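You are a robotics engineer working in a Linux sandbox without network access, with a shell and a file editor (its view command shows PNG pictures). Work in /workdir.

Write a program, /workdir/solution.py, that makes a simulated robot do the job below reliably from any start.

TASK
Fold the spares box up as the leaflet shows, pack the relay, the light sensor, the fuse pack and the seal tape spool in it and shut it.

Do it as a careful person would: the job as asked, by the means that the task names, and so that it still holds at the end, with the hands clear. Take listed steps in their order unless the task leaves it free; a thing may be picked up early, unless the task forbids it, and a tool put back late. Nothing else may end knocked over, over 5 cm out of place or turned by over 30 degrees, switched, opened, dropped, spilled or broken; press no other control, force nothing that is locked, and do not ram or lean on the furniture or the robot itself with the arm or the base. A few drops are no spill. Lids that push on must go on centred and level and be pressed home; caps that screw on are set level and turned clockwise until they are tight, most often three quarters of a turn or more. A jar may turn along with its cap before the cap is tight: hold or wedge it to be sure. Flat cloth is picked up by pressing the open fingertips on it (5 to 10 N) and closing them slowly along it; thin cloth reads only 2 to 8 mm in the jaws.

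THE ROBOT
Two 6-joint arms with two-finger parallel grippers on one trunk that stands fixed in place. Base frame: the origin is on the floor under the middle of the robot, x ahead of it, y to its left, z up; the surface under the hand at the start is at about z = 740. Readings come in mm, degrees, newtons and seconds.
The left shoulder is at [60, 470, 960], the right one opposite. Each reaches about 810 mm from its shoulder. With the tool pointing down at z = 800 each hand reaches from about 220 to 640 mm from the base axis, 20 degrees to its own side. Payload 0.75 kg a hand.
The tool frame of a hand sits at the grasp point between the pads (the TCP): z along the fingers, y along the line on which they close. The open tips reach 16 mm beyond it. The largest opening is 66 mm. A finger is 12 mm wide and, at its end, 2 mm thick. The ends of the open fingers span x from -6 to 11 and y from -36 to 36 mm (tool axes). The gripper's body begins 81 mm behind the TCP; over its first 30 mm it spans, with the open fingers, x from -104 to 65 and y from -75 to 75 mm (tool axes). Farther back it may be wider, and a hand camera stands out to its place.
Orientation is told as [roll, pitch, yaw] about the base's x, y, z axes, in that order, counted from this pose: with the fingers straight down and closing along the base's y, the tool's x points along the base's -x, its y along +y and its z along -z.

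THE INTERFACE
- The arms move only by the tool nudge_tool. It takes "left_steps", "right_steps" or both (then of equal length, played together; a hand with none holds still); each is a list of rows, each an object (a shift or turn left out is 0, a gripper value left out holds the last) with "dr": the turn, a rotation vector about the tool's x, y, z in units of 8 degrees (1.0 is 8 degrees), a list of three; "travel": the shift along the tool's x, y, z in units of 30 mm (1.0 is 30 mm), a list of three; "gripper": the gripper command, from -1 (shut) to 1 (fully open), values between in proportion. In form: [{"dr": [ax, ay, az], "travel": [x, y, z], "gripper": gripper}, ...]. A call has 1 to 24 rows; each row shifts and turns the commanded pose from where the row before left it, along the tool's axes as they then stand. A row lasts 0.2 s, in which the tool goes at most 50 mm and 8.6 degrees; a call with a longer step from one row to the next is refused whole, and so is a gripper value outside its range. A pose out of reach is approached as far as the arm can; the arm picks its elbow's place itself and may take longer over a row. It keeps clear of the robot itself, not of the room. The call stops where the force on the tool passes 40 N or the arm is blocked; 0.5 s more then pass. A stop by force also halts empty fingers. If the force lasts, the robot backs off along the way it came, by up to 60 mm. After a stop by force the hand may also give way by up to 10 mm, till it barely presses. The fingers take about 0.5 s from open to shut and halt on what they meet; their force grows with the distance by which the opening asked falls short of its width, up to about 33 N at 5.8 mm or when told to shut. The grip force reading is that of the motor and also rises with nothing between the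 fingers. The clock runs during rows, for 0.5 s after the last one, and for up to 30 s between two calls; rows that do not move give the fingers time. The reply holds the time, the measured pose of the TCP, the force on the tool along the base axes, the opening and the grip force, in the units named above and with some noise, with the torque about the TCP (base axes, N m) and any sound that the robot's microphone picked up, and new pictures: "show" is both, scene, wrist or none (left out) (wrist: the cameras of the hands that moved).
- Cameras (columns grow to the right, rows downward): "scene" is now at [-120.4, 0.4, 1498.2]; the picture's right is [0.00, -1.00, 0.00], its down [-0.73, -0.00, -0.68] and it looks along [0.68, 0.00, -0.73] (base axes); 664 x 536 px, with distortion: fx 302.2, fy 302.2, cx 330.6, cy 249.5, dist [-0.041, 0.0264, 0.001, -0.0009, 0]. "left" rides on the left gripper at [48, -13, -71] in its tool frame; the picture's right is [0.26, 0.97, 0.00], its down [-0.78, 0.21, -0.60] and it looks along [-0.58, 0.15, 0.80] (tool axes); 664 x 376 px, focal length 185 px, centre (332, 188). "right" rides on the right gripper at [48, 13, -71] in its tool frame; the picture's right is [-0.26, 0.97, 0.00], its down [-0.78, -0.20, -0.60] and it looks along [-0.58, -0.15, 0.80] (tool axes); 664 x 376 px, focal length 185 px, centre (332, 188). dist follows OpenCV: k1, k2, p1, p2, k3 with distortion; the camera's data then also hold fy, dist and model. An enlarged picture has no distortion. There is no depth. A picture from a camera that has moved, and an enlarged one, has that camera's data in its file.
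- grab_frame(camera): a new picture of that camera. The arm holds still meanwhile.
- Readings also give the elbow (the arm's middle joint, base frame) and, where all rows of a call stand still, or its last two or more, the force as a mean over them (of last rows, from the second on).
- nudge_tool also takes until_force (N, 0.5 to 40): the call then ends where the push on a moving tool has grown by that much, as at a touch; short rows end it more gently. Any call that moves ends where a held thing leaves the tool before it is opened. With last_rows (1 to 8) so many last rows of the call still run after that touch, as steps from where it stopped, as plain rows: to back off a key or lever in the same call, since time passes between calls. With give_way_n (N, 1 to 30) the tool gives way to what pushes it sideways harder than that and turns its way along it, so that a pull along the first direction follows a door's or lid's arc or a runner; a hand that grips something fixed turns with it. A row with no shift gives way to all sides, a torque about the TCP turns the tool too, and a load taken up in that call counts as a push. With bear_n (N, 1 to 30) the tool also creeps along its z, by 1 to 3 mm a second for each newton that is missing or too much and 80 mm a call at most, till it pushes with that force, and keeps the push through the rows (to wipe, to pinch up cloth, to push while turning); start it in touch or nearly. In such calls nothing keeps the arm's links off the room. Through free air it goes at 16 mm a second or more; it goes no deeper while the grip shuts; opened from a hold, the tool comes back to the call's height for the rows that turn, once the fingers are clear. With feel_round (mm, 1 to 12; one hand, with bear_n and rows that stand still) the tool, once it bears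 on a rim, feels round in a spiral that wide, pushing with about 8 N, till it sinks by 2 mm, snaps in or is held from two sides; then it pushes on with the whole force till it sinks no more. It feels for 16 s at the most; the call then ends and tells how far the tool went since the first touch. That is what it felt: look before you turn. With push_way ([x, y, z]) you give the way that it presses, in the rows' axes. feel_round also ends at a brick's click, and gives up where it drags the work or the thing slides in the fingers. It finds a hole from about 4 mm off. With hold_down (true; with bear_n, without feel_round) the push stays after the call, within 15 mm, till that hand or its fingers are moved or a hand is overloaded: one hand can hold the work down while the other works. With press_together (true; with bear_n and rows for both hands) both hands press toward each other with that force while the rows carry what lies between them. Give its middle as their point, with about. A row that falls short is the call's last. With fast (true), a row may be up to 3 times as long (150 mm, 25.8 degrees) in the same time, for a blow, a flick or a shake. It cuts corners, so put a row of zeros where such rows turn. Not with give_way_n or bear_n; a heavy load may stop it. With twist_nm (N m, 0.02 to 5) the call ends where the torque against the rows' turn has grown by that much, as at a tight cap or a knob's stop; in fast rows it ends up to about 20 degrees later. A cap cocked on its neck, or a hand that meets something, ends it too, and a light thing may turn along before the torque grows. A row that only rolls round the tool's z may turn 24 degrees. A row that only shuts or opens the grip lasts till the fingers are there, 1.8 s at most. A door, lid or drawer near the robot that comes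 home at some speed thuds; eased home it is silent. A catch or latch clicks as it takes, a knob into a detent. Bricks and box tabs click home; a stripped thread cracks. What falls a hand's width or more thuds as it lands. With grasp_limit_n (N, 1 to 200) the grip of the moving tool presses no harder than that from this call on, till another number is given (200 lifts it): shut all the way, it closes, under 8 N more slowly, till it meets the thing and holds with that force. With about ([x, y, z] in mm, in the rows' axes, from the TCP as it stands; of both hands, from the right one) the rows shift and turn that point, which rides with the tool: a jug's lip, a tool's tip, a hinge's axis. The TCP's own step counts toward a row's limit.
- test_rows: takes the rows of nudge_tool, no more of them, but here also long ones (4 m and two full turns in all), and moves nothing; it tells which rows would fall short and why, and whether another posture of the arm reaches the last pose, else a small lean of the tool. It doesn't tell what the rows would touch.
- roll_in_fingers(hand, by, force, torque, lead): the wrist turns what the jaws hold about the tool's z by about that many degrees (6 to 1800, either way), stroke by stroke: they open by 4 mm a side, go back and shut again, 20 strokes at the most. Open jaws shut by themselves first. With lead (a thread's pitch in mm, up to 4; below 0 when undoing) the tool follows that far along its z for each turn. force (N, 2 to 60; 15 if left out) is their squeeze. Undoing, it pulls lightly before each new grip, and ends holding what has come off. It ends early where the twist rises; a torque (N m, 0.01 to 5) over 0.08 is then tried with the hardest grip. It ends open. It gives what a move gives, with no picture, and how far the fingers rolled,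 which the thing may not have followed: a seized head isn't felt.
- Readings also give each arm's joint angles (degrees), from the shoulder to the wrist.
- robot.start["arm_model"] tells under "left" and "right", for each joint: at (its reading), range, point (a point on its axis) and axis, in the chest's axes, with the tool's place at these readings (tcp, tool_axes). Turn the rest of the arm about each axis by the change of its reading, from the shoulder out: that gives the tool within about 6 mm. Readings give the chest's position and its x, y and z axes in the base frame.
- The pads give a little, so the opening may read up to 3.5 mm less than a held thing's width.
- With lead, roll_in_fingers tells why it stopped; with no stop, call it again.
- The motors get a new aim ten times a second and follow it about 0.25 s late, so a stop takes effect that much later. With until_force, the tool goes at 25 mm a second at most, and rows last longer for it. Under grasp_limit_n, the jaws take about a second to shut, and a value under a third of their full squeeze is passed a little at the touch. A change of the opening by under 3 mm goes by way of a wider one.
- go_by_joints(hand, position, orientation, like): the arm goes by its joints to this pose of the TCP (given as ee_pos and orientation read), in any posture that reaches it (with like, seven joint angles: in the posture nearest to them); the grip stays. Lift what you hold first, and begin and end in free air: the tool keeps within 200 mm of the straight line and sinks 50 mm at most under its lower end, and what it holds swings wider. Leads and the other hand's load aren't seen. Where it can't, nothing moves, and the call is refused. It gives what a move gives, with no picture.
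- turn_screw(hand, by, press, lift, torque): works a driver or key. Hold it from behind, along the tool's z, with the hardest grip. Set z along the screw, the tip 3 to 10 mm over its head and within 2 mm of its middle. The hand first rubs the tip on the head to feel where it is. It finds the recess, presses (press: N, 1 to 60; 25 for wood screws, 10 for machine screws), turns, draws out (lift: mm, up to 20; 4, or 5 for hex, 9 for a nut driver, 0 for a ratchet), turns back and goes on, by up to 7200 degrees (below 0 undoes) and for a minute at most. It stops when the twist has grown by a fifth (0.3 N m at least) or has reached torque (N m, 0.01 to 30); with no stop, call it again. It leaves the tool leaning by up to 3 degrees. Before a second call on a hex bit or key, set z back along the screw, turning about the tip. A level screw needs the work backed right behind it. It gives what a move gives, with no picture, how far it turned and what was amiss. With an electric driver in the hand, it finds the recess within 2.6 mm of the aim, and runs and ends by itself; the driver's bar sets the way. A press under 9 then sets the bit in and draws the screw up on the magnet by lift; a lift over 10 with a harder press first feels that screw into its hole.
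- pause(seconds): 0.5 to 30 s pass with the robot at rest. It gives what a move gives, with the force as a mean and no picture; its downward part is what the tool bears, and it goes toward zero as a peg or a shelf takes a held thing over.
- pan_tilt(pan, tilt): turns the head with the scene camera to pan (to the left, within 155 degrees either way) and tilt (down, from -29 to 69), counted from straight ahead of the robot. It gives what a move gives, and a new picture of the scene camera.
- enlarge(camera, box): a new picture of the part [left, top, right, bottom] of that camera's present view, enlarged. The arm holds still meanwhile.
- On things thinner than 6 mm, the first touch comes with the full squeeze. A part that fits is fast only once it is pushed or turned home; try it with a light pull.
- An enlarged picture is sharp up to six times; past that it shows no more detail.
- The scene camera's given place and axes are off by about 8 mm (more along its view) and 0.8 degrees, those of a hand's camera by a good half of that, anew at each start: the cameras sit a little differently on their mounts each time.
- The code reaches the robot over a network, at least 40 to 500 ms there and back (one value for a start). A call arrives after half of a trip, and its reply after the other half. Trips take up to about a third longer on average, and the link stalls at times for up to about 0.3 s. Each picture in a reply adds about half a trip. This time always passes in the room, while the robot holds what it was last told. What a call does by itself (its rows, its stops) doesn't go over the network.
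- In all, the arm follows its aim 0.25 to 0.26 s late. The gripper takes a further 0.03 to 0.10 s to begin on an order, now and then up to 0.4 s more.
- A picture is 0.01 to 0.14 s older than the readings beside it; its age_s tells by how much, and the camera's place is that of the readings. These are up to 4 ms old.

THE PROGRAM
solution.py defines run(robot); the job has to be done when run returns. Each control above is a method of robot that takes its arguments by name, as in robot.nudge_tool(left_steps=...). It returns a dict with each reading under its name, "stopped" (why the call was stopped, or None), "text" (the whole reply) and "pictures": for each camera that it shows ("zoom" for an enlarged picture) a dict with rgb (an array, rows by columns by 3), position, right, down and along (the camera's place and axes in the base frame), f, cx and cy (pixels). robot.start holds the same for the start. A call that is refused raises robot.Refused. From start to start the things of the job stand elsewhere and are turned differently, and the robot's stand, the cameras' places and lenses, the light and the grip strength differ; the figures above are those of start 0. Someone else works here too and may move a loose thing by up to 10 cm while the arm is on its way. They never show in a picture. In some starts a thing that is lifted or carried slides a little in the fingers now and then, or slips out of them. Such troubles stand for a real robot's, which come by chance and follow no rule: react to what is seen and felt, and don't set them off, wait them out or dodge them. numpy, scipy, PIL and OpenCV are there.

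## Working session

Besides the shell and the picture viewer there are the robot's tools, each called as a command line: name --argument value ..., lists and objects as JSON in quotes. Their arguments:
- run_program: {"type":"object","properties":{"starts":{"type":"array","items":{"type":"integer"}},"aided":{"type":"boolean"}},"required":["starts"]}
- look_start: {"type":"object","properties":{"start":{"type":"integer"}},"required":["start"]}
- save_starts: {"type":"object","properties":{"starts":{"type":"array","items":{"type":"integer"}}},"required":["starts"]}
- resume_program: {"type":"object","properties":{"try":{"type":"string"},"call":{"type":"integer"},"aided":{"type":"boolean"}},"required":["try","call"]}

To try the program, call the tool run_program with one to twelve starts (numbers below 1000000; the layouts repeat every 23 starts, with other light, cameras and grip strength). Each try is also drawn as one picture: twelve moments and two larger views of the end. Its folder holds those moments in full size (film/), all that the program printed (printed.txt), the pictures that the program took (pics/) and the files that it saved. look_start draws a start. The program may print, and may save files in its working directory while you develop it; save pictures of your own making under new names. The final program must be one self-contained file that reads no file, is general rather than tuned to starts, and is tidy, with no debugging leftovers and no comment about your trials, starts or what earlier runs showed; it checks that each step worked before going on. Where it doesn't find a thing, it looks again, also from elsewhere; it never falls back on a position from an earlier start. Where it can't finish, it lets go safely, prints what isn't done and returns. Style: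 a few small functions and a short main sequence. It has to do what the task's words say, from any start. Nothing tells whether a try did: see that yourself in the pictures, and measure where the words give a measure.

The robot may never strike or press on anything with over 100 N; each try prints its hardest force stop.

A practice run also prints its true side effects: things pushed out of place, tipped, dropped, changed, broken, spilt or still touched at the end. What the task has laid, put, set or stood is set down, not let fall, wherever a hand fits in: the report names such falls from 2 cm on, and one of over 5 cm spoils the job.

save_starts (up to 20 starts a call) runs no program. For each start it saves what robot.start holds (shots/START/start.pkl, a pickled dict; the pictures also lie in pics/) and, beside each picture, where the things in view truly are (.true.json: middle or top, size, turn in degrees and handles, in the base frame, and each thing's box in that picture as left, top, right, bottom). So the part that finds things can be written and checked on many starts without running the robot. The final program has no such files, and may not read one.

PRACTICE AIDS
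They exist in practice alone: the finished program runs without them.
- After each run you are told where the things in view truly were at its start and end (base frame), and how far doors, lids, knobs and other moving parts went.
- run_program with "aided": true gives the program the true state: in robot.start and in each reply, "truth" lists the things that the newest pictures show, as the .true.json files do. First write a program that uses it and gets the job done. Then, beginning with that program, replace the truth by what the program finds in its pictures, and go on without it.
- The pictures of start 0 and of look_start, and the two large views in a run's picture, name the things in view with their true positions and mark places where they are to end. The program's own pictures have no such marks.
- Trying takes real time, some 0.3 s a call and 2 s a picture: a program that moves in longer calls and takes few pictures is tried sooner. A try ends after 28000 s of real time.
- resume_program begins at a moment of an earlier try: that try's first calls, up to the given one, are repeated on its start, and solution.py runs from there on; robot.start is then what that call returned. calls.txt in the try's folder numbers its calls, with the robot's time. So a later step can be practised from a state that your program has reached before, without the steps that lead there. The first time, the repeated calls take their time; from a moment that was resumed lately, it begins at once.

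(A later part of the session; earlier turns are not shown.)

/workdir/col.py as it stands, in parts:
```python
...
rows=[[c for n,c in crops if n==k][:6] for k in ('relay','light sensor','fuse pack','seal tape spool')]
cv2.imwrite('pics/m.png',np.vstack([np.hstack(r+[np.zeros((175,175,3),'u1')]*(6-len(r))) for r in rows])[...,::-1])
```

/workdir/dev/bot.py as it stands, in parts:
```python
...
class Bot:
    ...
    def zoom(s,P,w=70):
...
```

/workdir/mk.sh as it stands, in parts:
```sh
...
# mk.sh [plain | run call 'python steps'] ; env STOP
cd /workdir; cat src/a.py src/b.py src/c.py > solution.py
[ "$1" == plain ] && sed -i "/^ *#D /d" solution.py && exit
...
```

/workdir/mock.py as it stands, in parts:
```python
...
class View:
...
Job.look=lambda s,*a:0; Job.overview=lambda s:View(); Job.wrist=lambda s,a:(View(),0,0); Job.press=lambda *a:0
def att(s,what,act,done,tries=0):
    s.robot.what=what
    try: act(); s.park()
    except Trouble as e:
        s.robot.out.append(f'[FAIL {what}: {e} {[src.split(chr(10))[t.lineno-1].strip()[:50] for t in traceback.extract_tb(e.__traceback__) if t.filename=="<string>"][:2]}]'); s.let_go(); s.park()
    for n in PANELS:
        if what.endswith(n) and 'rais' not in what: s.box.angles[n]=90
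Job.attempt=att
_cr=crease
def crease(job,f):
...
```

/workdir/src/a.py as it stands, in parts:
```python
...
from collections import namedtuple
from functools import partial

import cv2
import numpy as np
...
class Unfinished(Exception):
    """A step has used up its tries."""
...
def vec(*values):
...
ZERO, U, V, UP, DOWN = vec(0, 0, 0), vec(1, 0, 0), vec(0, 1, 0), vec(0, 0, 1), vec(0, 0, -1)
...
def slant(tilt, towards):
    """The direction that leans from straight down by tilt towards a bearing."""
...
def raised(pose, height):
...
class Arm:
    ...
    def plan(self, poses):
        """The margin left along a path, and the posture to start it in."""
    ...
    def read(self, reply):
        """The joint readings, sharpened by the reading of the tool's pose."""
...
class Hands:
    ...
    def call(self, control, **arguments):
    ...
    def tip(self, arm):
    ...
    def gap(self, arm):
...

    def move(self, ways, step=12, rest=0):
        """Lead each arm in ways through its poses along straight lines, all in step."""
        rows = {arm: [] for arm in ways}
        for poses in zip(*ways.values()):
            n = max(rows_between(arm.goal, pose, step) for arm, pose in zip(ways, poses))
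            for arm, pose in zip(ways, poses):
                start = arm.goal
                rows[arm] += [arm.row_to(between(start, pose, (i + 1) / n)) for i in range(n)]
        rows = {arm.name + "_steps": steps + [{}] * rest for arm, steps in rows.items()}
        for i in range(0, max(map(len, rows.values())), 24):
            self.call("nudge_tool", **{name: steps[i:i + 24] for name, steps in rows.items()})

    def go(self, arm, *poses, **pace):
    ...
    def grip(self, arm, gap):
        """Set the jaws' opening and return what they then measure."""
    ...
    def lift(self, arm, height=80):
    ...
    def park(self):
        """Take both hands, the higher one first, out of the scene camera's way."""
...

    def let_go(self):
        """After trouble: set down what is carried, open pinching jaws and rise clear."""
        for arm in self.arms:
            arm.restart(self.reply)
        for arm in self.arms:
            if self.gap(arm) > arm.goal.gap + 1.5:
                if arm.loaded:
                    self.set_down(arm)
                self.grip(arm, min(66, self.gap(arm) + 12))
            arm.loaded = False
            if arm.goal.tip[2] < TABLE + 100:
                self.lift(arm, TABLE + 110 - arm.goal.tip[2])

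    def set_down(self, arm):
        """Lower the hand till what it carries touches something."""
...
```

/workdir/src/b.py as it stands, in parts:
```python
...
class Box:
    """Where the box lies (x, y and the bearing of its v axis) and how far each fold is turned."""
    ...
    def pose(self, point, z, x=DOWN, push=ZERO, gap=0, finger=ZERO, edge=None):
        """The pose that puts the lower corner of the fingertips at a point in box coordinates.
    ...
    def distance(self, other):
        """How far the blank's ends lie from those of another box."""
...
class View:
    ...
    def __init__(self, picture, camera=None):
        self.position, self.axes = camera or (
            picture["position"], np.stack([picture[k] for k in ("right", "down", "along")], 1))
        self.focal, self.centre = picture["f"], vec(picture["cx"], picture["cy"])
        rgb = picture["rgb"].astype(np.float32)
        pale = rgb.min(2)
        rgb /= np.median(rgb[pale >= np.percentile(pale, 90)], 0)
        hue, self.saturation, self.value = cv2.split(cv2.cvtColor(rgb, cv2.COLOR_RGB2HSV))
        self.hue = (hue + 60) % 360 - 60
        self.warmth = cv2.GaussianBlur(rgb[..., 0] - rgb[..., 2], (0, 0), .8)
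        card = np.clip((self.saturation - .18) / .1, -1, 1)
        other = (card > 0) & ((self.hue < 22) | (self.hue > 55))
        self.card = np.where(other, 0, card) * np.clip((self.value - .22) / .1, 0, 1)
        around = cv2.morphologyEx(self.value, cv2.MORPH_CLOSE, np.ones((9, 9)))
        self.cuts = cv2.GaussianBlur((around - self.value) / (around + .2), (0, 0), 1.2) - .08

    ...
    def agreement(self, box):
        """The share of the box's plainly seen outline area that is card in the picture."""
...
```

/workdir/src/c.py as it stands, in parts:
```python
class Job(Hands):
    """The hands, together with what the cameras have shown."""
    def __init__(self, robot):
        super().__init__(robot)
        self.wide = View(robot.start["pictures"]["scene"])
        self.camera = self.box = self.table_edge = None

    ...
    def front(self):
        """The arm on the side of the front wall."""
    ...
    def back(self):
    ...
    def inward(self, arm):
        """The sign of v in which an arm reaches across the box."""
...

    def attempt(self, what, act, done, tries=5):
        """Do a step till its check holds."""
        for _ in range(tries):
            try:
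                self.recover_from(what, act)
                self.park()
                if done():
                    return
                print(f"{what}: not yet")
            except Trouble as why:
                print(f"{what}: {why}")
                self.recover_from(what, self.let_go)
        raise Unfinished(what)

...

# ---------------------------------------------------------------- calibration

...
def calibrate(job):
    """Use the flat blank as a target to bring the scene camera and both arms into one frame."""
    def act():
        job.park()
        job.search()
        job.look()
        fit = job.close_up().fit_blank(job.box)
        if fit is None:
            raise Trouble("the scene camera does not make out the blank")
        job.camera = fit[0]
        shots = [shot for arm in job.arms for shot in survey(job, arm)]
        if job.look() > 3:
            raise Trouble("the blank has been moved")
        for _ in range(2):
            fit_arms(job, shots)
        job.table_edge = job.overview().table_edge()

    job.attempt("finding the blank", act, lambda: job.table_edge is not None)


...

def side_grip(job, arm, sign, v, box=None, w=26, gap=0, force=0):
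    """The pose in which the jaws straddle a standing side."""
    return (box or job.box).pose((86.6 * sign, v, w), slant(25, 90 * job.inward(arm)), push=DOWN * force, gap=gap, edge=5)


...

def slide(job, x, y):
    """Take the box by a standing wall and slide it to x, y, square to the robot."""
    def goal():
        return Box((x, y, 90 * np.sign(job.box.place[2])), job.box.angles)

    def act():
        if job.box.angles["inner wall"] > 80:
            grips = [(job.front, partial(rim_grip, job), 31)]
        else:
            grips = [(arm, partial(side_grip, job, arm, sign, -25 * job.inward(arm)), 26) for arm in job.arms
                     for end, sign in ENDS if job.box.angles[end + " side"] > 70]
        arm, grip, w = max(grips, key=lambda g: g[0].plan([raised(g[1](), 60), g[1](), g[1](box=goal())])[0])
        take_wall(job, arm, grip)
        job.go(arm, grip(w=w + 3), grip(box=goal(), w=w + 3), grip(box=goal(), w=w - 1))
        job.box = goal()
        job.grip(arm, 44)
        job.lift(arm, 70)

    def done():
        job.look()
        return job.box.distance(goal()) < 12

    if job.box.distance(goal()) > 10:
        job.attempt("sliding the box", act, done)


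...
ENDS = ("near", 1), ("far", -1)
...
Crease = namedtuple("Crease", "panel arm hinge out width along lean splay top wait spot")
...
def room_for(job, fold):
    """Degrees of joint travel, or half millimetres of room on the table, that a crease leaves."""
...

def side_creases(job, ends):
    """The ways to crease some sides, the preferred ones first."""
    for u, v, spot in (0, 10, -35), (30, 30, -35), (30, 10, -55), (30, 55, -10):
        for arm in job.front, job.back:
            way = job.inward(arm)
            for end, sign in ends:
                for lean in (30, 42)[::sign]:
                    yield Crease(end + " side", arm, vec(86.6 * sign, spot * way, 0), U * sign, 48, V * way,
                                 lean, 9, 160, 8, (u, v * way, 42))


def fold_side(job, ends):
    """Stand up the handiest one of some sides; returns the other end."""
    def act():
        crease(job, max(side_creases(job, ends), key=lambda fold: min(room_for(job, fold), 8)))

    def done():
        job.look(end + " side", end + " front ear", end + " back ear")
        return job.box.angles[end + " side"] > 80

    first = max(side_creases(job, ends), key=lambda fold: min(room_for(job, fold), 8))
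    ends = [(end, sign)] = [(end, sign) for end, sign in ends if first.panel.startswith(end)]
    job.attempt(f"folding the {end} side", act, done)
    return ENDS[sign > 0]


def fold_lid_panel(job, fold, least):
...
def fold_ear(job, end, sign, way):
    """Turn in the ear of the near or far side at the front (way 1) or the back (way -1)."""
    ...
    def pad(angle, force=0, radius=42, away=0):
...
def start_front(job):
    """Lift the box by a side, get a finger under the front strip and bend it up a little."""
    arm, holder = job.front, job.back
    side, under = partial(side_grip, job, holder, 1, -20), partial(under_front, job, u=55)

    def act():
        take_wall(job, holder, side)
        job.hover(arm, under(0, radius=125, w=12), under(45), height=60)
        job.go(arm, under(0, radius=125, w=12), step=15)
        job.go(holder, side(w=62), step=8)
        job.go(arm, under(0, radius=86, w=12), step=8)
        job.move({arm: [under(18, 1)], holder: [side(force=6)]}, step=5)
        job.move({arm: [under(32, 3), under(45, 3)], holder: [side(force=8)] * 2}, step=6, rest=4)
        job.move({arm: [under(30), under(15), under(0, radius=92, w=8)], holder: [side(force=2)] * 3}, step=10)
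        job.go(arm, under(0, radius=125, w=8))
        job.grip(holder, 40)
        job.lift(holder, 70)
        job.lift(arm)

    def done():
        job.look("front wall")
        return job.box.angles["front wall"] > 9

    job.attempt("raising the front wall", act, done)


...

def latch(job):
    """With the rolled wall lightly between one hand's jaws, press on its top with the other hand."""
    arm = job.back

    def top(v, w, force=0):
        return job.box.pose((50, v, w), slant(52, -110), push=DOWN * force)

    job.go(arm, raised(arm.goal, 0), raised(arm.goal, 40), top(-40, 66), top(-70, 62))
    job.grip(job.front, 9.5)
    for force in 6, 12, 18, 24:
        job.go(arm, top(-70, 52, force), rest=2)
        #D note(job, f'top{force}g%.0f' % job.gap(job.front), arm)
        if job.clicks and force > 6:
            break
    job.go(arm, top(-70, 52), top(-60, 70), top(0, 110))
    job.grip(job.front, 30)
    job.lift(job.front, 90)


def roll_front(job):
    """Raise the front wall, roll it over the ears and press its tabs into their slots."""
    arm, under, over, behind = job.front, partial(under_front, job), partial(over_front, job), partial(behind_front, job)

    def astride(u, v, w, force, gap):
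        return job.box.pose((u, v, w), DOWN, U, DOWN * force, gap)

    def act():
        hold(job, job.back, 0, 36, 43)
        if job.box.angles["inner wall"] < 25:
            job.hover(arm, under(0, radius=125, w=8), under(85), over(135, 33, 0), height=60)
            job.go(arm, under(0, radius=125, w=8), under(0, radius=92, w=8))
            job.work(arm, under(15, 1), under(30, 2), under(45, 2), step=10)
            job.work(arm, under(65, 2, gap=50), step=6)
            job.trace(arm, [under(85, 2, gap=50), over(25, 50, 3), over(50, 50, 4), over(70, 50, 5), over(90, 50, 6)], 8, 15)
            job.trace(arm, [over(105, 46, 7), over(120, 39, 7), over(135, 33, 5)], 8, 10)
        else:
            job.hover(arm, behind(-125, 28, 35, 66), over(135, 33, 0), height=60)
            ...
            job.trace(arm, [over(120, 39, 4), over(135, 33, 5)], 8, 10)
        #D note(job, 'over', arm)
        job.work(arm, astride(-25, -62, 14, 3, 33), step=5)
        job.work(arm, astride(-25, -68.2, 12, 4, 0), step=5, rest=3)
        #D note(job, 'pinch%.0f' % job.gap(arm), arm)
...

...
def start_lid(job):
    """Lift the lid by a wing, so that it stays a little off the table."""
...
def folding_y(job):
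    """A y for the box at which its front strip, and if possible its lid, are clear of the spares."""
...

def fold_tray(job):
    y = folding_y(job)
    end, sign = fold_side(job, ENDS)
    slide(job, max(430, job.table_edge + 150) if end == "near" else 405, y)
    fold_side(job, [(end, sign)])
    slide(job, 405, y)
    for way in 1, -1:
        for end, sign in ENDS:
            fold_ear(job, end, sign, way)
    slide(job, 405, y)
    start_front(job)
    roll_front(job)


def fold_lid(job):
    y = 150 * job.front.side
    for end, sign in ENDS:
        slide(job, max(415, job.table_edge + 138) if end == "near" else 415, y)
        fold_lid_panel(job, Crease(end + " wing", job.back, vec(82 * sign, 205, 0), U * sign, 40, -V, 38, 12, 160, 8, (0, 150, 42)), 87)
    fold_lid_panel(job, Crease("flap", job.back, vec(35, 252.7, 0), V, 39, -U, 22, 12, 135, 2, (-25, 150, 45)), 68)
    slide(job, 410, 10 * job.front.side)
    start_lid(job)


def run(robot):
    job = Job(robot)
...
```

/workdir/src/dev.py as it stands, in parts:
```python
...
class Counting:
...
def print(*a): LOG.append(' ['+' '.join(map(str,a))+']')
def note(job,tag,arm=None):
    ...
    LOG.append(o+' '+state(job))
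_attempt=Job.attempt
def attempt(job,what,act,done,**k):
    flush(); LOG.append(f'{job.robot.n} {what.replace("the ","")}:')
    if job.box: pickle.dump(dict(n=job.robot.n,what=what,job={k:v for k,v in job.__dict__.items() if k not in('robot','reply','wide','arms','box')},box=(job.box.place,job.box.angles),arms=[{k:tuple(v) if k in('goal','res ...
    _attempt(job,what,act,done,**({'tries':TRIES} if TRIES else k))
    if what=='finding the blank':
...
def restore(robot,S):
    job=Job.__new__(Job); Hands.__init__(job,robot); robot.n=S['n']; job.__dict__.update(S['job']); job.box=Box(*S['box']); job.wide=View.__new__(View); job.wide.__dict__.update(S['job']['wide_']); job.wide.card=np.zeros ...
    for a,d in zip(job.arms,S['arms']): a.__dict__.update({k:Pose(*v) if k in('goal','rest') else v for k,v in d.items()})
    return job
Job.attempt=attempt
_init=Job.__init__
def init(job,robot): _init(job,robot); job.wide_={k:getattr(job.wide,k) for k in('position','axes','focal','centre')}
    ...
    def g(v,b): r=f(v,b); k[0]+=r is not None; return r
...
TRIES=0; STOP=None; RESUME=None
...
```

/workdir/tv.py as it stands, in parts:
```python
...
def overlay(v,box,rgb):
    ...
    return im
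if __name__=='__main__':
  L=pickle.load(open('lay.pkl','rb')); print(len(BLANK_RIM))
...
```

resume_program --try "053_start19" --call 275 --aided true

```text
start 19: the program ran to its end; ended at 554 s after 44 calls; force stops 0; side effects: none; picture: runs/055_start19/film.png
truly, at the start (base frame, mm): spares box middle [421.0, 35.0, 741.0], turned 173.0 degrees; relay middle [395.0, 363.0, 750.0], turned -28.0 degrees; spares box inside top [421.0, 33.0, 743.0], turned 173.0 degrees; light sensor middle [548.0, 375.0, 749.0], turned -155.0 degrees; fuse pack middle [286.0, -350.0, 749.0], turned 38.0 degrees; seal tape spool middle [447.0, -420.0, 748.0], turned -107.0 degrees; spares box right front ear middle [323.0, 144.0, 741.0], turned to -0.0 degrees (shut 90.0, open 0.0); spares box wall top middle [436.0, 157.0, 741.0], turned to -0.0 degrees (shut 90.0, open 0.0); spares box inner wall middle [439.0, 184.0, 741.0], turned to 0.0 degrees (shut 90.0, open 0.0); spares box front wall middle [433.0, 130.0, 741.0], turned to -0.0 degrees (shut 90.0, open 0.0); spares box right side middle [311.0, 48.0, 741.0], turned to 0.0 degrees (shut 90.0, open 0.0); spares box left front ear middle [543.0, 118.0, 741.0], turned to -0.0 degrees (shut 90.0, open 0.0); spares box left side middle [531.0, 22.0, 741.0], turned to 0.0 degrees (shut 90.0, open 0.0); spares box right back ear middle [300.0, -47.0, 741.0], turned to 0.0 degrees (shut 90.0, open 0.0); spares box back wall middle [410.0, -60.0, 741.0], turned to -0.0 degrees (shut 90.0, open 0.0); spares box right lid wing middle [299.0, -141.0, 741.0], turned to 0.0 degrees (shut 90.0, open 0.0)
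truly, at the end (base frame, mm): spares box middle [339.0, 225.0, 742.0], turned -169.0 degrees; relay middle [395.0, 363.0, 750.0], turned -28.0 degrees; spares box inside top [339.0, 224.0, 743.0], turned -169.0 degrees; light sensor middle [548.0, 375.0, 749.0], turned -155.0 degrees; fuse pack middle [286.0, -350.0, 749.0], turned 38.0 degrees; seal tape spool middle [447.0, -420.0, 748.0], turned -107.0 degrees; spares box inner wall middle [324.0, 303.0, 791.0], turned to 63.6 degrees (shut 90.0, open 0.0); spares box wall top middle [319.0, 326.0, 781.0], turned to 50.7 degrees (shut 90.0, open 0.0); spares box right front ear middle [270.0, 281.0, 765.0], turned to 89.4 degrees (shut 90.0, open 0.0); spares box left front ear middle [382.0, 304.0, 766.0], turned to 89.1 degrees (shut 90.0, open 0.0); spares box front wall middle [322.0, 311.0, 760.0], turned to 48.7 degrees (shut 90.0, open 0.0); spares box right side middle [254.0, 208.0, 766.0], turned to 90.6 degrees (shut 90.0, open 0.0); spares box left side middle [424.0, 242.0, 766.0], turned to 90.0 degrees (shut 90.0, open 0.0); spares box right back ear middle [293.0, 150.0, 765.0], turned to 97.9 degrees (shut 90.0, open 0.0); spares box left back ear middle [410.0, 173.0, 765.0], turned to 96.5 degrees (shut 90.0, open 0.0); spares box back wall middle [358.0, 131.0, 742.0], turned to 0.1 degrees (shut 90.0, open 0.0)
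truly, parts that move: spares box right front ear turns from 90 (shut) to 0 (open) degrees: -0 at the start, -0 to 108.6 on the way, 89.4 at the end; spares box wall top turns from 90 (shut) to 0 (open) degrees: -0 at the start, -0 to 97.2 on the way, 50.7 at the end; spares box inner wall turns from 90 (shut) to 0 (open) degrees: 0 at the start, 0 to 109.3 on the way, 63.6 at the end; spares box front wall turns from 90 (shut) to 0 (open) degrees: -0 at the start, -0 to 91.3 on the way, 48.7 at the end; spares box right side turns from 90 (shut) to 0 (open) degrees: 0 at the start, 0 to 90.6 on the way, 90.6 at the end; spares box left front ear turns from 90 (shut) to 0 (open) degrees: -0 at the start, -0 to 99.1 on the way, 89.1 at the end; spares box left side turns from 90 (shut) to 0 (open) degrees: 0 at the start, 0 to 90 on the way, 90 at the end; spares box right back ear turns from 90 (shut) to 0 (open) degrees: 0 at the start, 0 to 98.8 on the way, 97.9 at the end
275 locking front wall: |over e-2,-2,1 F0,1,4 fbe:97 ffe:89 fs:90 fw:87 iw:46 nfe:90 wt:89 |pinch8 e4,0,0 F1,0,5 fw:90 iw:109 wt:71 |top6g10 e4,-3,-4 F1,1,7 |top12g10 e4,-3,-4 F0,-1,14 |top18g10 e4,-3,-4 F0,-1,21 |top24g10 e4,-4,-4 F0,0,27 [ 306 heard: thud] iw?50/64 moved224 fw:49 iw:64 wt:51 [locking the front wall: not yet] [locking the front wall: the box is not where it can be made out] iw?50/64 [locking the front wall: not yet] [Not done locking the front wall]
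319 calls 553 s
```

```bash
cd /workdir; python3 - <<'E'
s=open('src/c.py').read()
a=s.index("def latch(job):"); b=s.index("def roll_front(job):")
s=s[:a]+'''def latch(job):
    """With the rolled wall lightly between one hand's jaws, press on its top with the other hand."""
    arm, spot = job.back, job.back.goal

    def top(v, w, force=0):
        return job.box.pose((50, v, w), slant(45, -110), push=DOWN * force)

    job.go(arm, raised(spot, 0), raised(spot, 40), top(-40, 66), top(-66, 60), step=15)
    job.grip(job.front, 9.5)
    miss = (job.tip(job.front) - job.front.goal.tip - job.tip(arm) + arm.goal.tip) @ job.box.axes[:, 1]
    for v in vec(-65.5, -63, -68, -60.5, -70.5) + miss:
        job.go(arm, top(v, 59), top(v, 53, 5), top(v, 51, 16), step=5, rest=2)
        #D note(job, f'top{v:.1f}g%.0f' % job.gap(job.front), arm)
        job.go(arm, top(v, 53), top(v, 60))
        if job.clicks:
            break
    job.go(arm, top(-40, 66), raised(spot, 40), raised(spot, 3), spot._replace(push=DOWN * 10), step=15)
    job.grip(job.front, 40 if job.clicks else 66)
    job.lift(job.front, 90)
    job.lift(arm)


'''+s[b:]
open('src/c.py','w').write(s)
E
python3 mock.py "[19,3,13]"; TRIES=2 ./mk.sh 053 275 'roll_front(job)\nfor spare in SPARES: pack(job, spare)\nfold_lid(job)\nshut(job)'
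cat > lk.py <<'E'
import sys,glob,pickle
from tv import *
from PIL import Image
def looks(run):
    d=glob.glob(f'runs/{run}*')[0]; f=open(d+'/looks.pkl','rb'); L=[]
    while True:
        try: L.append(pickle.load(f))
        except EOFError: break
    pics={}
    for p in glob.glob(d+'/pics/*zoom.json'):
        j=json.load(open(p)); pics.setdefault((round(j['f']),round(j['cx']),round(j['cy']),j['age_s']),p[:-4]+'png')
    for l in L:
        c=l['pic']; l['file']=pics.get((round(c['f']),round(c['cx']),round(c['cy']),c['age_s']))
    return [l for l in L if l['file']]
def view(l):
    c=dict(l['pic'],rgb=np.array(Image.open(l['file']).convert('RGB'))); return View(c,l['camera']),c['rgb']
def sheet(ims,cols,w=500):
    ims=[cv2.resize(i,(w,int(i.shape[0]*w/i.shape[1])),interpolation=cv2.INTER_AREA) for i in ims]; H=max(i.shape[0] for i in ims)
    ims=[np.pad(i,((0,H-i.shape[0]),(0,0),(0,0))) for i in ims]; ims+=[ims[0]*0]*(-len(ims)%cols)
    cv2.imwrite('pics/m.png',np.vstack([np.hstack(ims[i:i+cols]) for i in range(0,len(ims),cols)])[...,::-1])
if __name__=='__main__':
    L=looks(sys.argv[1]); ims=[]; lo,hi=eval(sys.argv[2])
    for l in L:
        if lo<=l['n']<=hi:
            v,rgb=view(l); b=Box(*l['after']); im=overlay(v,b,rgb); cv2.putText(im,f"{l['n']} {v.agreement(b):.2f}",(5,20),0,.7,(255,0,0),2); ims.append(im)
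    sheet(ims,int(sys.argv[3]),int(sys.argv[4]))
E
python3 lk.py 055 0,999 3 500; ls runs/055*/pics
```

```text
19 369 912 [8, 8] nF30/(0, 10):8@[421.  35.] fF42/(0, 10):8@[405.  15.] rela10,0 fuse10,0
3 379 935 [8, 8] fK42/(0, -10):8@[408. -30.] nF42/(0, 10):8@[430. -15.] ligh25,0 [packing the light sensor: left far [644. 224. 860.]] fuse10,0
13 367 906 [7, 8] nF30/(0, 10):8@[413.  71.] fF42/(0, 10):8@[405.  49.] fuse20,-8
319_zoom.json
319_zoom.png
322_zoom.json
322_zoom.png
325_zoom.json
325_zoom.png
353_zoom.json
353_zoom.png
354_zoom.json
354_zoom.png
356_zoom.json
356_zoom.png
357_zoom.json
357_zoom.png
358_zoom.json
358_zoom.png
359_zoom.json
359_zoom.png
360_zoom.json
360_zoom.png
361_zoom.json
361_zoom.png
365_zoom.json
365_zoom.png
```

resume_program --try "053_start19" --call 275 --aided true

```text
start 19: the program ran to its end; ended at 604 s after 77 calls; force stops 0; side effects: none; picture: runs/056_start19/film.png
truly, at the start (base frame, mm): spares box middle [421.0, 35.0, 741.0], turned 173.0 degrees; relay middle [395.0, 363.0, 750.0], turned -28.0 degrees; spares box inside top [421.0, 33.0, 743.0], turned 173.0 degrees; light sensor middle [548.0, 375.0, 749.0], turned -155.0 degrees; fuse pack middle [286.0, -350.0, 749.0], turned 38.0 degrees; seal tape spool middle [447.0, -420.0, 748.0], turned -107.0 degrees; spares box right front ear middle [323.0, 144.0, 741.0], turned to -0.0 degrees (shut 90.0, open 0.0); spares box wall top middle [436.0, 157.0, 741.0], turned to -0.0 degrees (shut 90.0, open 0.0); spares box inner wall middle [439.0, 184.0, 741.0], turned to 0.0 degrees (shut 90.0, open 0.0); spares box front wall middle [433.0, 130.0, 741.0], turned to -0.0 degrees (shut 90.0, open 0.0); spares box right side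 middle [311.0, 48.0, 741.0], turned to 0.0 degrees (shut 90.0, open 0.0); spares box left front ear middle [543.0, 118.0, 741.0], turned to -0.0 degrees (shut 90.0, open 0.0); spares box left side middle [531.0, 22.0, 741.0], turned to 0.0 degrees (shut 90.0, open 0.0); spares box right back ear middle [300.0, -47.0, 741.0], turned to 0.0 degrees (shut 90.0, open 0.0); spares box back wall middle [410.0, -60.0, 741.0], turned to -0.0 degrees (shut 90.0, open 0.0); spares box right lid wing middle [299.0, -141.0, 741.0], turned to 0.0 degrees (shut 90.0, open 0.0)
truly, at the end (base frame, mm): spares box middle [402.0, 221.0, 741.0], turned 177.0 degrees; relay middle [399.0, 246.0, 753.0], turned -93.0 degrees; spares box inside top [401.0, 219.0, 743.0], turned 177.0 degrees; light sensor middle [446.0, 243.0, 752.0], turned 87.0 degrees; fuse pack middle [286.0, -350.0, 749.0], turned 38.0 degrees; seal tape spool middle [447.0, -420.0, 748.0], turned -107.0 degrees; spares box wall top middle [405.0, 289.0, 790.0], turned to 79.3 degrees (shut 90.0, open 0.0); spares box right front ear middle [348.0, 292.0, 766.0], turned to 89.7 degrees (shut 90.0, open 0.0); spares box right side middle [315.0, 226.0, 766.0], turned to 88.6 degrees (shut 90.0, open 0.0); spares box inner wall middle [405.0, 286.0, 767.0], turned to 99.7 degrees (shut 90.0, open 0.0); spares box front wall middle [406.0, 293.0, 766.0], turned to 89.5 degrees (shut 90.0, open 0.0); spares box right back ear middle [311.0, 131.0, 765.0], turned to 3.3 degrees (shut 90.0, open 0.0); spares box left front ear middle [463.0, 286.0, 766.0], turned to 89.8 degrees (shut 90.0, open 0.0); spares box left side middle [488.0, 216.0, 766.0], turned to 88.6 degrees (shut 90.0, open 0.0); spares box left back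 ear middle [458.0, 152.0, 766.0], turned to 95.9 degrees (shut 90.0, open 0.0); spares box back wall middle [396.0, 125.0, 741.0], turned to 0.0 degrees (shut 90.0, open 0.0)
truly, parts that move: spares box right front ear turns from 90 (shut) to 0 (open) degrees: -0 at the start, -0 to 108.5 on the way, 89.7 at the end; spares box wall top turns from 90 (shut) to 0 (open) degrees: -0 at the start, -0 to 97 on the way, 79.3 at the end; spares box inner wall turns from 90 (shut) to 0 (open) degrees: 0 at the start, 0 to 109.9 on the way, 99.7 at the end; spares box front wall turns from 90 (shut) to 0 (open) degrees: -0 at the start, -0 to 91.3 on the way, 89.5 at the end; spares box right side turns from 90 (shut) to 0 (open) degrees: 0 at the start, 0 to 90.5 on the way, 88.6 at the end; spares box left front ear turns from 90 (shut) to 0 (open) degrees: -0 at the start, -0 to 99.1 on the way, 89.8 at the end; spares box left side turns from 90 (shut) to 0 (open) degrees: 0 at the start, 0 to 90 on the way, 88.6 at the end; spares box right back ear turns from 90 (shut) to 0 (open) degrees: 0 at the start, 0 to 98.8 on the way, 3.3 at the end
275 locking front wall: |over e-2,-2,2 F0,1,5 fbe:97 ffe:89 fs:89 fw:87 iw:49 nfe:90 wt:87 |pinch8 e5,0,-1 F2,-1,5 fw:90 iw:110 wt:70 [ 299 heard: click, click] |top-67.1g10 e-1,3,-10 F1,7,18 bw:-2 iw:97 wt:84 tilt6 [locking the front wall: stopped in row 3 (left hand): the held thing left the tool; the commanded pose is now the measured one] [ 304 heard: thud] [locking the front wall: stopped (left hand): the held thing left the tool; the commanded pose is now the measured one] ERR[ 2. 0.4 -0.1] moved204 [locking the front wall: the right arm does not reach] ERR[ 2. 0.8 -0. ] wt?89/79 iw?89/100 bw:-0 iw:100 nbe:3 ns:89 wt:79
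312 packing relay: ERR[ 1.7 1. -0. ]
327 packing light sensor:
342 packing fuse pack: [packing the fuse pack: the right arm does not reach] [packing the fuse pack: not yet] [packing the fuse pack: the right arm does not reach] [packing the fuse pack: not yet] [Not done packing the fuse pack]
352 calls 602 s
```

```bash
cd /workdir; python3 - <<'E'
from lk import *
L=looks('055'); ims=[]
for n in (356,358,360):
    p=glob.glob(f'runs/055*/pics/{n}_zoom.json')[0]; j={k:np.array(v) for k,v in json.load(open(p)).items()}; j['rgb']=np.array(Image.open(p[:-4]+'png').convert('RGB')); v=View(j,L[0]['camera']); b=Box(*L[-1]['after']); print(v.agreement(b))
    ims+=[overlay(v,b,j['rgb'])]
    if n==358: ims+=[np.uint8(np.repeat((v.card*127+127)[...,None],3,2))]
L=looks('056'); v,rgb=view(L[-1]); ims.append(overlay(v,Box(*L[-1]['after']),rgb))
ims.append(np.uint8(np.repeat(np.clip((v.cuts+.08)*500,0,255)[...,None],3,2)))
sheet(ims,3,520)
E
```

```text
0.8497322002428052
0.8488609583660645
0.8488020104520662
```

View /workdir/pics/m.png

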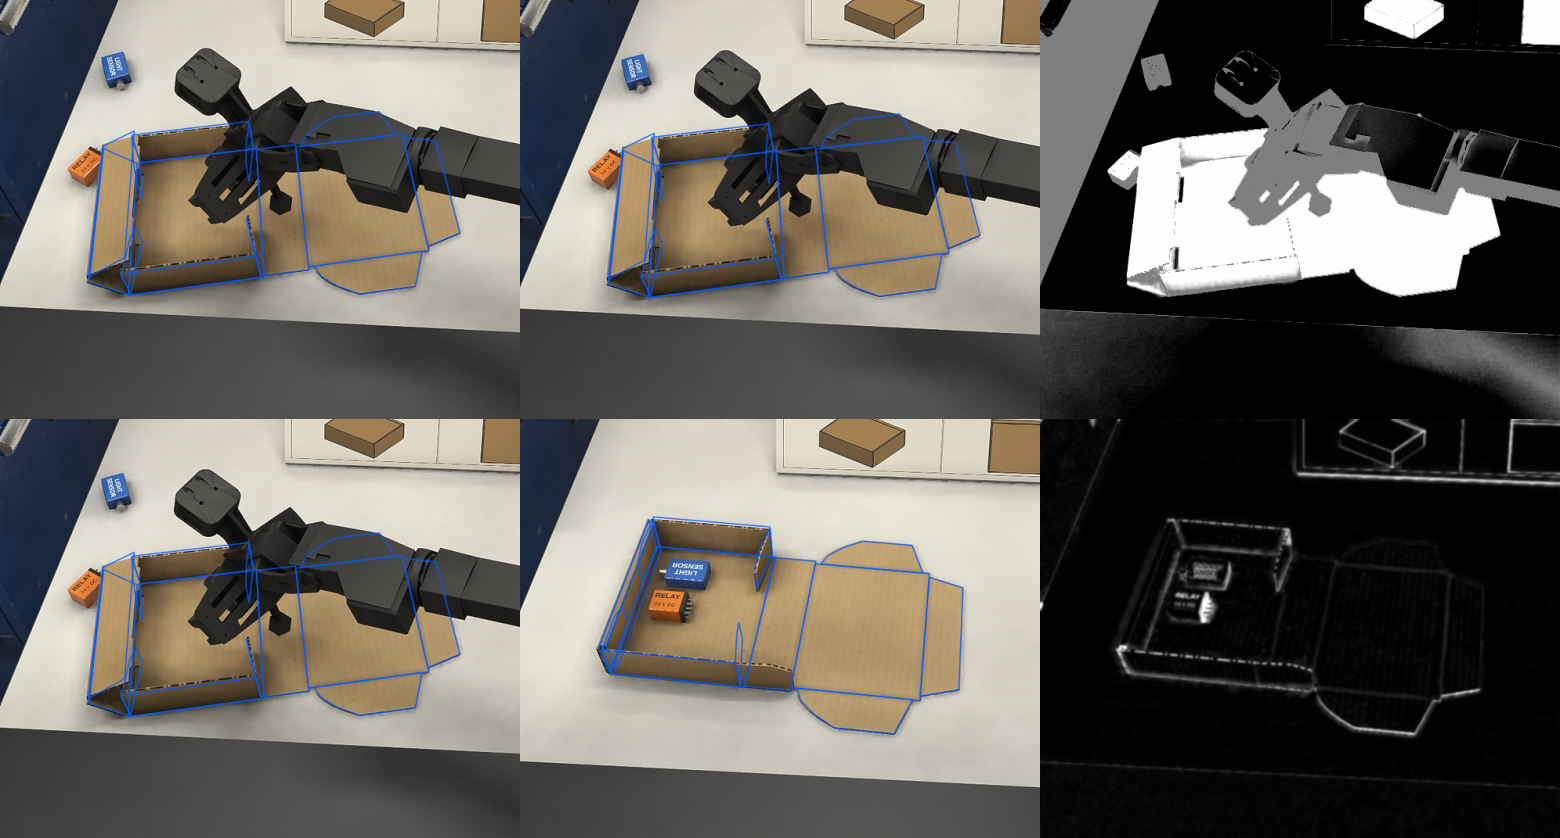

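```bash
cd /workdir; python3 - <<'E'
def sub(f,*pairs):
    s=open(f).read()
    for a,b in zip(pairs[::2],pairs[1::2]):
        assert a in s,a
        s=s.replace(a,b)
    open(f,'w').write(s)
open('ed.py','w').write('''def sub(f,*pairs):
    f='/workdir/src/'+f+'.py'; s=open(f).read()
    for a,b in zip(pairs[::2],pairs[1::2]):
        assert a in s,a
        s=s.replace(a,b)
    open(f,'w').write(s)
def block(f,start,end,new):
    f='/workdir/src/'+f+'.py'; s=open(f).read(); a=s.index(start); b=s.index(end,a) if end else len(s)
    open(f,'w').write(s[:a]+new+s[b:])
''')
from ed import *
sub('b','''(self.hue < 22) | (self.hue > 55))
        self.card = np.where(other, 0, card) * np.clip((self.value - .22) / .1, 0, 1)''','''(self.hue < 27) | (self.hue > 55))
        lit = np.clip((self.value - np.where(card > 0, .2, .42)) / .1, 0, 1)
        self.card = np.float32(np.where(other, 0, card) * lit)''')
sub('a','def move(self, ways, step=12, rest=0):','def move(self, ways, step=12, rest=0, **options):',
 'self.call("nudge_tool", **{name','self.call("nudge_tool", **options, **{name',
 '''            if self.gap(arm) > arm.goal.gap + 1.5:
                if arm.loaded:
                    self.set_down(arm)
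                self.grip(arm, min(66, self.gap(arm) + 12))
''','''            if self.gap(arm) > 1.5:
                if arm.loaded:
                    self.set_down(arm)
                gap = min(66, self.gap(arm) + (12 if arm.loaded else 36))
                self.go(arm, arm.goal._replace(gap=gap), rest=3, grasp_limit_n=200)
''')
block('c','def latch(job):','def roll_front(job):','''def astride_front(job, u, v, w, force=0, gap=0):
    return job.box.pose((u, v, w), DOWN, U, DOWN * force, gap)


def latch(job):
    """With the rolled wall lightly between one hand's jaws, press on its top with the other hand."""
    arm, front, spot = job.back, job.front, job.back.goal

    def top(v, w, force=0):
        return job.box.pose((50, v, w), slant(45, -110), push=DOWN * force)

    job.go(arm, raised(spot, 0), raised(spot, 40), top(-40, 66), top(-66, 60), step=15)
    job.go(front, front.goal, rest=3, grasp_limit_n=9)
    miss = (job.tip(front) - front.goal.tip - job.tip(arm) + arm.goal.tip) @ job.box.axes[:, 1]
    for v in vec(-66, -63.5, -68.5, -61, -71) + miss:
        job.go(arm, top(v, 59), top(v, 54, 2), step=5)
        for force in 7, 12, 18:
            if not job.clicks:
                job.go(arm, top(v, 52, force), rest=2)
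                #D note(job, f'top{v:.1f},{force}', arm)
        job.go(arm, top(v, 53), top(v, 60))
        if job.clicks:
            break
    job.go(arm, top(-40, 66), raised(spot, 40), raised(spot, 3), spot._replace(push=DOWN * 12), step=15)
    job.go(front, front.goal._replace(gap=30 if job.clicks else 66), rest=3, grasp_limit_n=200)
    job.lift(front, 60)


def press_home(job):
    """Press the latched front wall's top down flat."""
    top = partial(astride_front, job, 0)
    job.go(job.front, top(-67, 62), rest=2)
    v = -66.5 - (job.tip(job.front) - job.front.goal.tip) @ job.box.axes[:, 1]
    job.go(job.front, top(v, 54, 2), top(v, 52, 16), step=5, rest=2)
    #D note(job, 'home', job.front)
    job.lift(job.front, 50)


''')
sub('c','''    def astride(u, v, w, force, gap):
        return job.box.pose((u, v, w), DOWN, U, DOWN * force, gap)

''','','astride(-25, -62','astride_front(job, -25, -62','astride(-25, -68.2','astride_front(job, -25, -68.2',
'''        latch(job)
''','''        latch(job)
        if job.clicks:
            press_home(job)
        job.lift(job.back)
''',
'self.camera = self.box = self.table_edge = None','self.camera = self.box = self.table_edge = self.station = None')
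block('c','    def attempt(self','# ---------------------------------------------------------------- calibration','''
def attempt(job, what, act, done, tries=5, placed=True):
    """Do a step, with the box at its station, till a look shows that it is done."""
    for _ in range(tries):
        if placed and job.station:
            slide(job)
        try:
            act()
            job.park()
        except Trouble as why:
            print(f"{what}: {why}")
            job.recover()
        if done():
            return
        print(f"{what}: not yet")
    raise Unfinished(what)


''')
sub('a','''    def let_go(self):
        """After trouble: set''','''    def recover(self):
        for _ in range(3):
            try:
                self.let_go()
                return self.park()
            except Trouble as why:
                print(f"letting go: {why}")
        raise Unfinished("getting the hands clear")

    def let_go(self):
        """After trouble: set''')
sub('c','job.attempt(','attempt(job, ','def slide(job, x, y):','def slide(job):','slide it to x, y, square','slide it to its station, square','Box((x, y, 90 * np','Box((*job.station, 90 * np',
'''    if job.box.distance(goal()) > 10:
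        attempt(job, "sliding the box", act, done)''','''    if job.box.distance(goal()) > 15:
        attempt(job, "sliding the box", act, done, placed=False)''','return job.box.distance(goal()) < 12','return job.box.distance(goal()) < 15')
block('c','def fold_tray(job):','def run(robot):','''def fold_tray(job):
    y = folding_y(job)
    end, sign = fold_side(job, ENDS)
    job.station = max(430, job.table_edge + 155) if end == "near" else 405, y
    fold_side(job, [(end, sign)])
    job.station = 405, y
    for way in 1, -1:
        for end, sign in ENDS:
            fold_ear(job, end, sign, way)
    start_front(job)
    roll_front(job)


def fold_lid(job):
    y = 150 * job.front.side
    for end, sign in ENDS:
        job.station = max(415, job.table_edge + 143) if end == "near" else 415, y
        fold_lid_panel(job, Crease(end + " wing", job.back, vec(82 * sign, 205, 0), U * sign, 40, -V, 38, 12, 160, 8, (0, 150, 42)), 87)
    fold_lid_panel(job, Crease("flap", job.back, vec(35, 252.7, 0), V, 39, -U, 22, 12, 135, 2, (-25, 150, 45)), 68)
    job.station = 410, 10 * job.front.side
    start_lid(job)


''')
sub('c','''    first = max(side_creases(job, ends), key=lambda fold: min(room_for(job, fold), 8))
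    ends = [(end, sign)] = [(end, sign) for end, sign in ends if first.panel.startswith(end)]
''','''    first = max(side_creases(job, ends), key=lambda fold: min(room_for(job, fold), 8))
    ends = [(end, sign)] = [(end, sign) for end, sign in ends if first.panel.startswith(end)]
''')
sub('dev','_attempt=Job.attempt','_attempt=attempt','Job.attempt=attempt\n','',"**({'tries':TRIES} if TRIES else k))","**({**k,'tries':TRIES} if TRIES else k))","job=Job.__new__(Job);","job=Job.__new__(Job); job.station=(405,15);")
s=open('mock.py').read().replace("def att(s,what,act,done,tries=0):\n","def attempt(s,what,act,done,tries=0,placed=True):\n    if placed and s.station: slide(s)\n").replace("Job.attempt=att\n","").replace("s.robot.what=what","s.robot.what=what; s.clicks=1")
open('mock.py','w').write(s)
E
python3 mock.py "[19,3,17]"; TRIES=2 ./mk.sh 053 275 'roll_front(job)\nfor spare in SPARES: pack(job, spare)\nfold_lid(job)\nshut(job)'
```

```text
19 372 916 [8, 8] nF30/(0, 10):8@[421.  35.] fF42/(0, 10):8@[405.  15.] rela10,0 fuse10,0
3 382 939 [8, 8] fK42/(0, -10):8@[408. -30.] nF42/(0, 10):8@[430. -15.] ligh25,0 [packing the light sensor: left far [644. 224. 860.]] fuse10,0
17 390 958 [8, 8] fF42/(0, 10):8@[448.  21.] [FAIL sliding the box: the left arm does not reach ['job.go(arm, grip(w=w + 3), grip(box=goal(), w=w + ', 'self.move({arm: poses}, **pace)']] nK30/(0, -10):8@[448.  21.] fuse25,16 [packing the fuse pack: right far [ 667. -215.  818.]]
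```

```bash
cd /workdir; python3 - <<'E'
from ed import *
block('c','def side_creases(job, ends):','def fold_side(job, ends):','''def side_creases(job, ends):
    """The ways to crease some sides, the preferred ones first."""
    for (u, v, spot), (end, sign), arm in product(((0, 10, -35), (30, 30, -35), (30, 10, -55), (30, 55, -10)),
                                                  ends, (job.front, job.back)):
        way = job.inward(arm)
        for lean in (30, 42)[::sign]:
            yield Crease(end + " side", arm, vec(86.6 * sign, spot * way, 0), U * sign, 48, V * way,
                         lean, 9, 160, 8, (u, v * way, 42))


''')
sub('a','from functools import partial\n','from functools import partial\nfrom itertools import product\n')
sub('c','def side_grip(job, arm, sign, v, box=None','def side_grip(job, arm, sign, v, tilt, box=None','slant(25, 90 * job.inward(arm)), push','slant(tilt, 90 * job.inward(arm)), push',
'''sign, -25 * job.inward(arm)), 26) for arm in job.arms
                     for end, sign in ENDS if''','''sign, -25 * job.inward(arm), tilt), 26)
                     for tilt, arm, (end, sign) in product((25, 38), job.arms, ENDS) if''','partial(side_grip, job, holder, 1, -20)','partial(side_grip, job, holder, 1, -20, 25)',
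'key=lambda g: g[0].plan([raised(g[1](), 60), g[1](), g[1](box=goal())])[0])','key=lambda g: min(g[0].plan([raised(g[1](), 60), g[1](), g[1](box=goal())])[0], 10))')
E
python3 mock.py "[6,17]"; TRIES=2 ./mk.sh 053 275 'roll_front(job)\nfor spare in SPARES: pack(job, spare)\nfold_lid(job)\nshut(job)'
```

```text
6 382 948 [9, 9] fK42/(30, -30):8@[ 439. -125.] nF42/(0, 10):8@[430.  15.] rela10,0
17 381 938 [8, 8] nK30/(0, -10):8@[448.  21.] fF42/(0, 10):8@[405.  15.] fuse25,16 [packing the fuse pack: right far [ 667. -215.  818.]]
```

resume_program --try "053_start19" --call 275 --aided true

```text
start 19: the program ran to its end; ended at 641 s after 104 calls; force stops 0; side effects: none; picture: runs/057_start19/film.png
truly, at the start (base frame, mm): spares box middle [421.0, 35.0, 741.0], turned 173.0 degrees; relay middle [395.0, 363.0, 750.0], turned -28.0 degrees; spares box inside top [421.0, 33.0, 743.0], turned 173.0 degrees; light sensor middle [548.0, 375.0, 749.0], turned -155.0 degrees; fuse pack middle [286.0, -350.0, 749.0], turned 38.0 degrees; seal tape spool middle [447.0, -420.0, 748.0], turned -107.0 degrees; spares box right front ear middle [323.0, 144.0, 741.0], turned to -0.0 degrees (shut 90.0, open 0.0); spares box wall top middle [436.0, 157.0, 741.0], turned to -0.0 degrees (shut 90.0, open 0.0); spares box inner wall middle [439.0, 184.0, 741.0], turned to 0.0 degrees (shut 90.0, open 0.0); spares box front wall middle [433.0, 130.0, 741.0], turned to -0.0 degrees (shut 90.0, open 0.0); spares box right side middle [311.0, 48.0, 741.0], turned to 0.0 degrees (shut 90.0, open 0.0); spares box left front ear middle [543.0, 118.0, 741.0], turned to -0.0 degrees (shut 90.0, open 0.0); spares box left side middle [531.0, 22.0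, 741.0], turned to 0.0 degrees (shut 90.0, open 0.0); spares box right back ear middle [300.0, -47.0, 741.0], turned to 0.0 degrees (shut 90.0, open 0.0); spares box back wall middle [410.0, -60.0, 741.0], turned to -0.0 degrees (shut 90.0, open 0.0); spares box right lid wing middle [299.0, -141.0, 741.0], turned to 0.0 degrees (shut 90.0, open 0.0)
truly, at the end (base frame, mm): spares box middle [413.0, 25.0, 741.0], turned -179.0 degrees; relay middle [395.0, 363.0, 750.0], turned -28.0 degrees; spares box inside top [413.0, 23.0, 743.0], turned -179.0 degrees; light sensor middle [548.0, 375.0, 749.0], turned -155.0 degrees; fuse pack middle [286.0, -350.0, 749.0], turned 38.0 degrees; seal tape spool middle [447.0, -420.0, 748.0], turned -107.0 degrees; spares box wall top middle [412.0, 94.0, 790.0], turned to 79.1 degrees (shut 90.0, open 0.0); spares box lid flap middle [419.0, -247.0, 742.0], turned to -0.0 degrees (shut 90.0, open 0.0); spares box right lid wing middle [317.0, -166.0, 742.0], turned to 0.2 degrees (shut 90.0, open 0.0); spares box right front ear middle [354.0, 92.0, 766.0], turned to 89.6 degrees (shut 90.0, open 0.0); spares box lid middle [417.0, -161.0, 742.0], turned to -0.1 degrees (shut 90.0, open 0.0); spares box front wall middle [412.0, 97.0, 766.0], turned to 89.5 degrees (shut 90.0, open 0.0); spares box inner wall middle [412.0, 90.0, 767.0], turned to 99.9 degrees (shut 90.0, open 0.0); spares box right back ear middle [354.0, -40.0, 766.0], turned to 98.5 degrees (shut 90.0, open 0.0); spares box left front ear middle [469.0, 95.0, 766.0], turned to 89.6 degrees (shut 90.0, open 0.0); spares box right side middle [326.0, 23.0, 766.0], turned to 88.8 degrees (shut 90.0, open 0.0)
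truly, parts that move: spares box right front ear turns from 90 (shut) to 0 (open) degrees: -0 at the start, -0 to 108.7 on the way, 89.6 at the end; spares box wall top turns from 90 (shut) to 0 (open) degrees: -0 at the start, -0 to 97.1 on the way, 79.1 at the end; spares box inner wall turns from 90 (shut) to 0 (open) degrees: 0 at the start, 0 to 109.8 on the way, 99.9 at the end; spares box front wall turns from 90 (shut) to 0 (open) degrees: -0 at the start, -0 to 91.3 on the way, 89.5 at the end; spares box right side turns from 90 (shut) to 0 (open) degrees: 0 at the start, 0 to 90.5 on the way, 88.8 at the end; spares box left front ear turns from 90 (shut) to 0 (open) degrees: -0 at the start, -0 to 99.1 on the way, 89.6 at the end; spares box left side turns from 90 (shut) to 0 (open) degrees: 0 at the start, 0 to 90 on the way, 89.8 at the end; spares box right back ear turns from 90 (shut) to 0 (open) degrees: 0 at the start, 0 to 98.8 on the way, 98.5 at the end
275 locking front wall: |over e-3,-2,0 F-2,2,4 fbe:97 ffe:89 fs:89 fw:87 iw:49 nfe:91 wt:87 |pinch8 e4,0,-1 F2,0,2 fw:90 iw:110 wt:70 |top-66.4,7 e3,-4,-1 F1,-1,8 |top-66.4,12 e4,-4,-3 F0,0,14 |top-66.4,18 e4,-5,-4 F1,0,20 |top-63.9,7 e1,-1,0 F0,-2,11 |top-63.9,12 e5,-3,-1 F1,-3,16 |top-63.9,18 e7,-4,-2 F0,-6,22 |top-68.9,7 e3,-2,-3 F1,-1,7 |top-68.9,12 e3,-3,-3 F1,0,14 tilt1 |top-68.9,18 e3,-3,-4 F0,0,19 |top-61.4,7 e0,5,-10 F0,2,6 |top-61.4,12 e4,12,-27 F-1,-1,5 |top-61.4,18 e2,14,-30 F-2,-2,11 ns:88 |top-71.4,7 e2,-1,-3 F1,1,8 |top-71.4,12 e2,-2,-5 F0,-1,13 |top-71.4,18 e2,-2,-5 F0,-1,19 wt?90/75 iw?90/104 moved7 iw:104 [locking the front wall: not yet] |over e-2,-8,-7 F-1,0,0 |pinch8 e0,-1,-5 F-5,6,0 |top-69.1,7 e2,-3,-1 F0,-1,8 |top-69.1,12 e3,-4,-3 F1,-1,14 |top-69.1,18 e3,-4,-4 F0,0,20 |top-66.6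,7 e1,-1,-1 F1,-1,10 |top-66.6,12 e1,-2,-1 F0,-1,16 |top-66.6,18 e4,-3,-1 F0,-3,23 |top-71.6,7 e2,-2,-3 F1,3,9 |top-71.6,12 e2,-3,-4 F0,2,16 tilt1 |top-71.6,18 e2,-3,-4 F0,1,22 tilt1 |top-64.1,7 e-1,5,-10 F1,2,6 |top-64.1,12 e4,14,-33 F-1,-1,3 |top-64.1,18 e2,17,-36 F-3,-1,10 |top-74.1,7 e3,-2,-5 F2,1,8 |top-74.1,12 e2,-3,-5 F1,1,14 |top-74.1,18 e2,-3,-6 F0,0,21 wt?90/79 iw?90/100 moved7 [locking the front wall: not yet] [Not done locking the front wall]
379 calls 640 s
```

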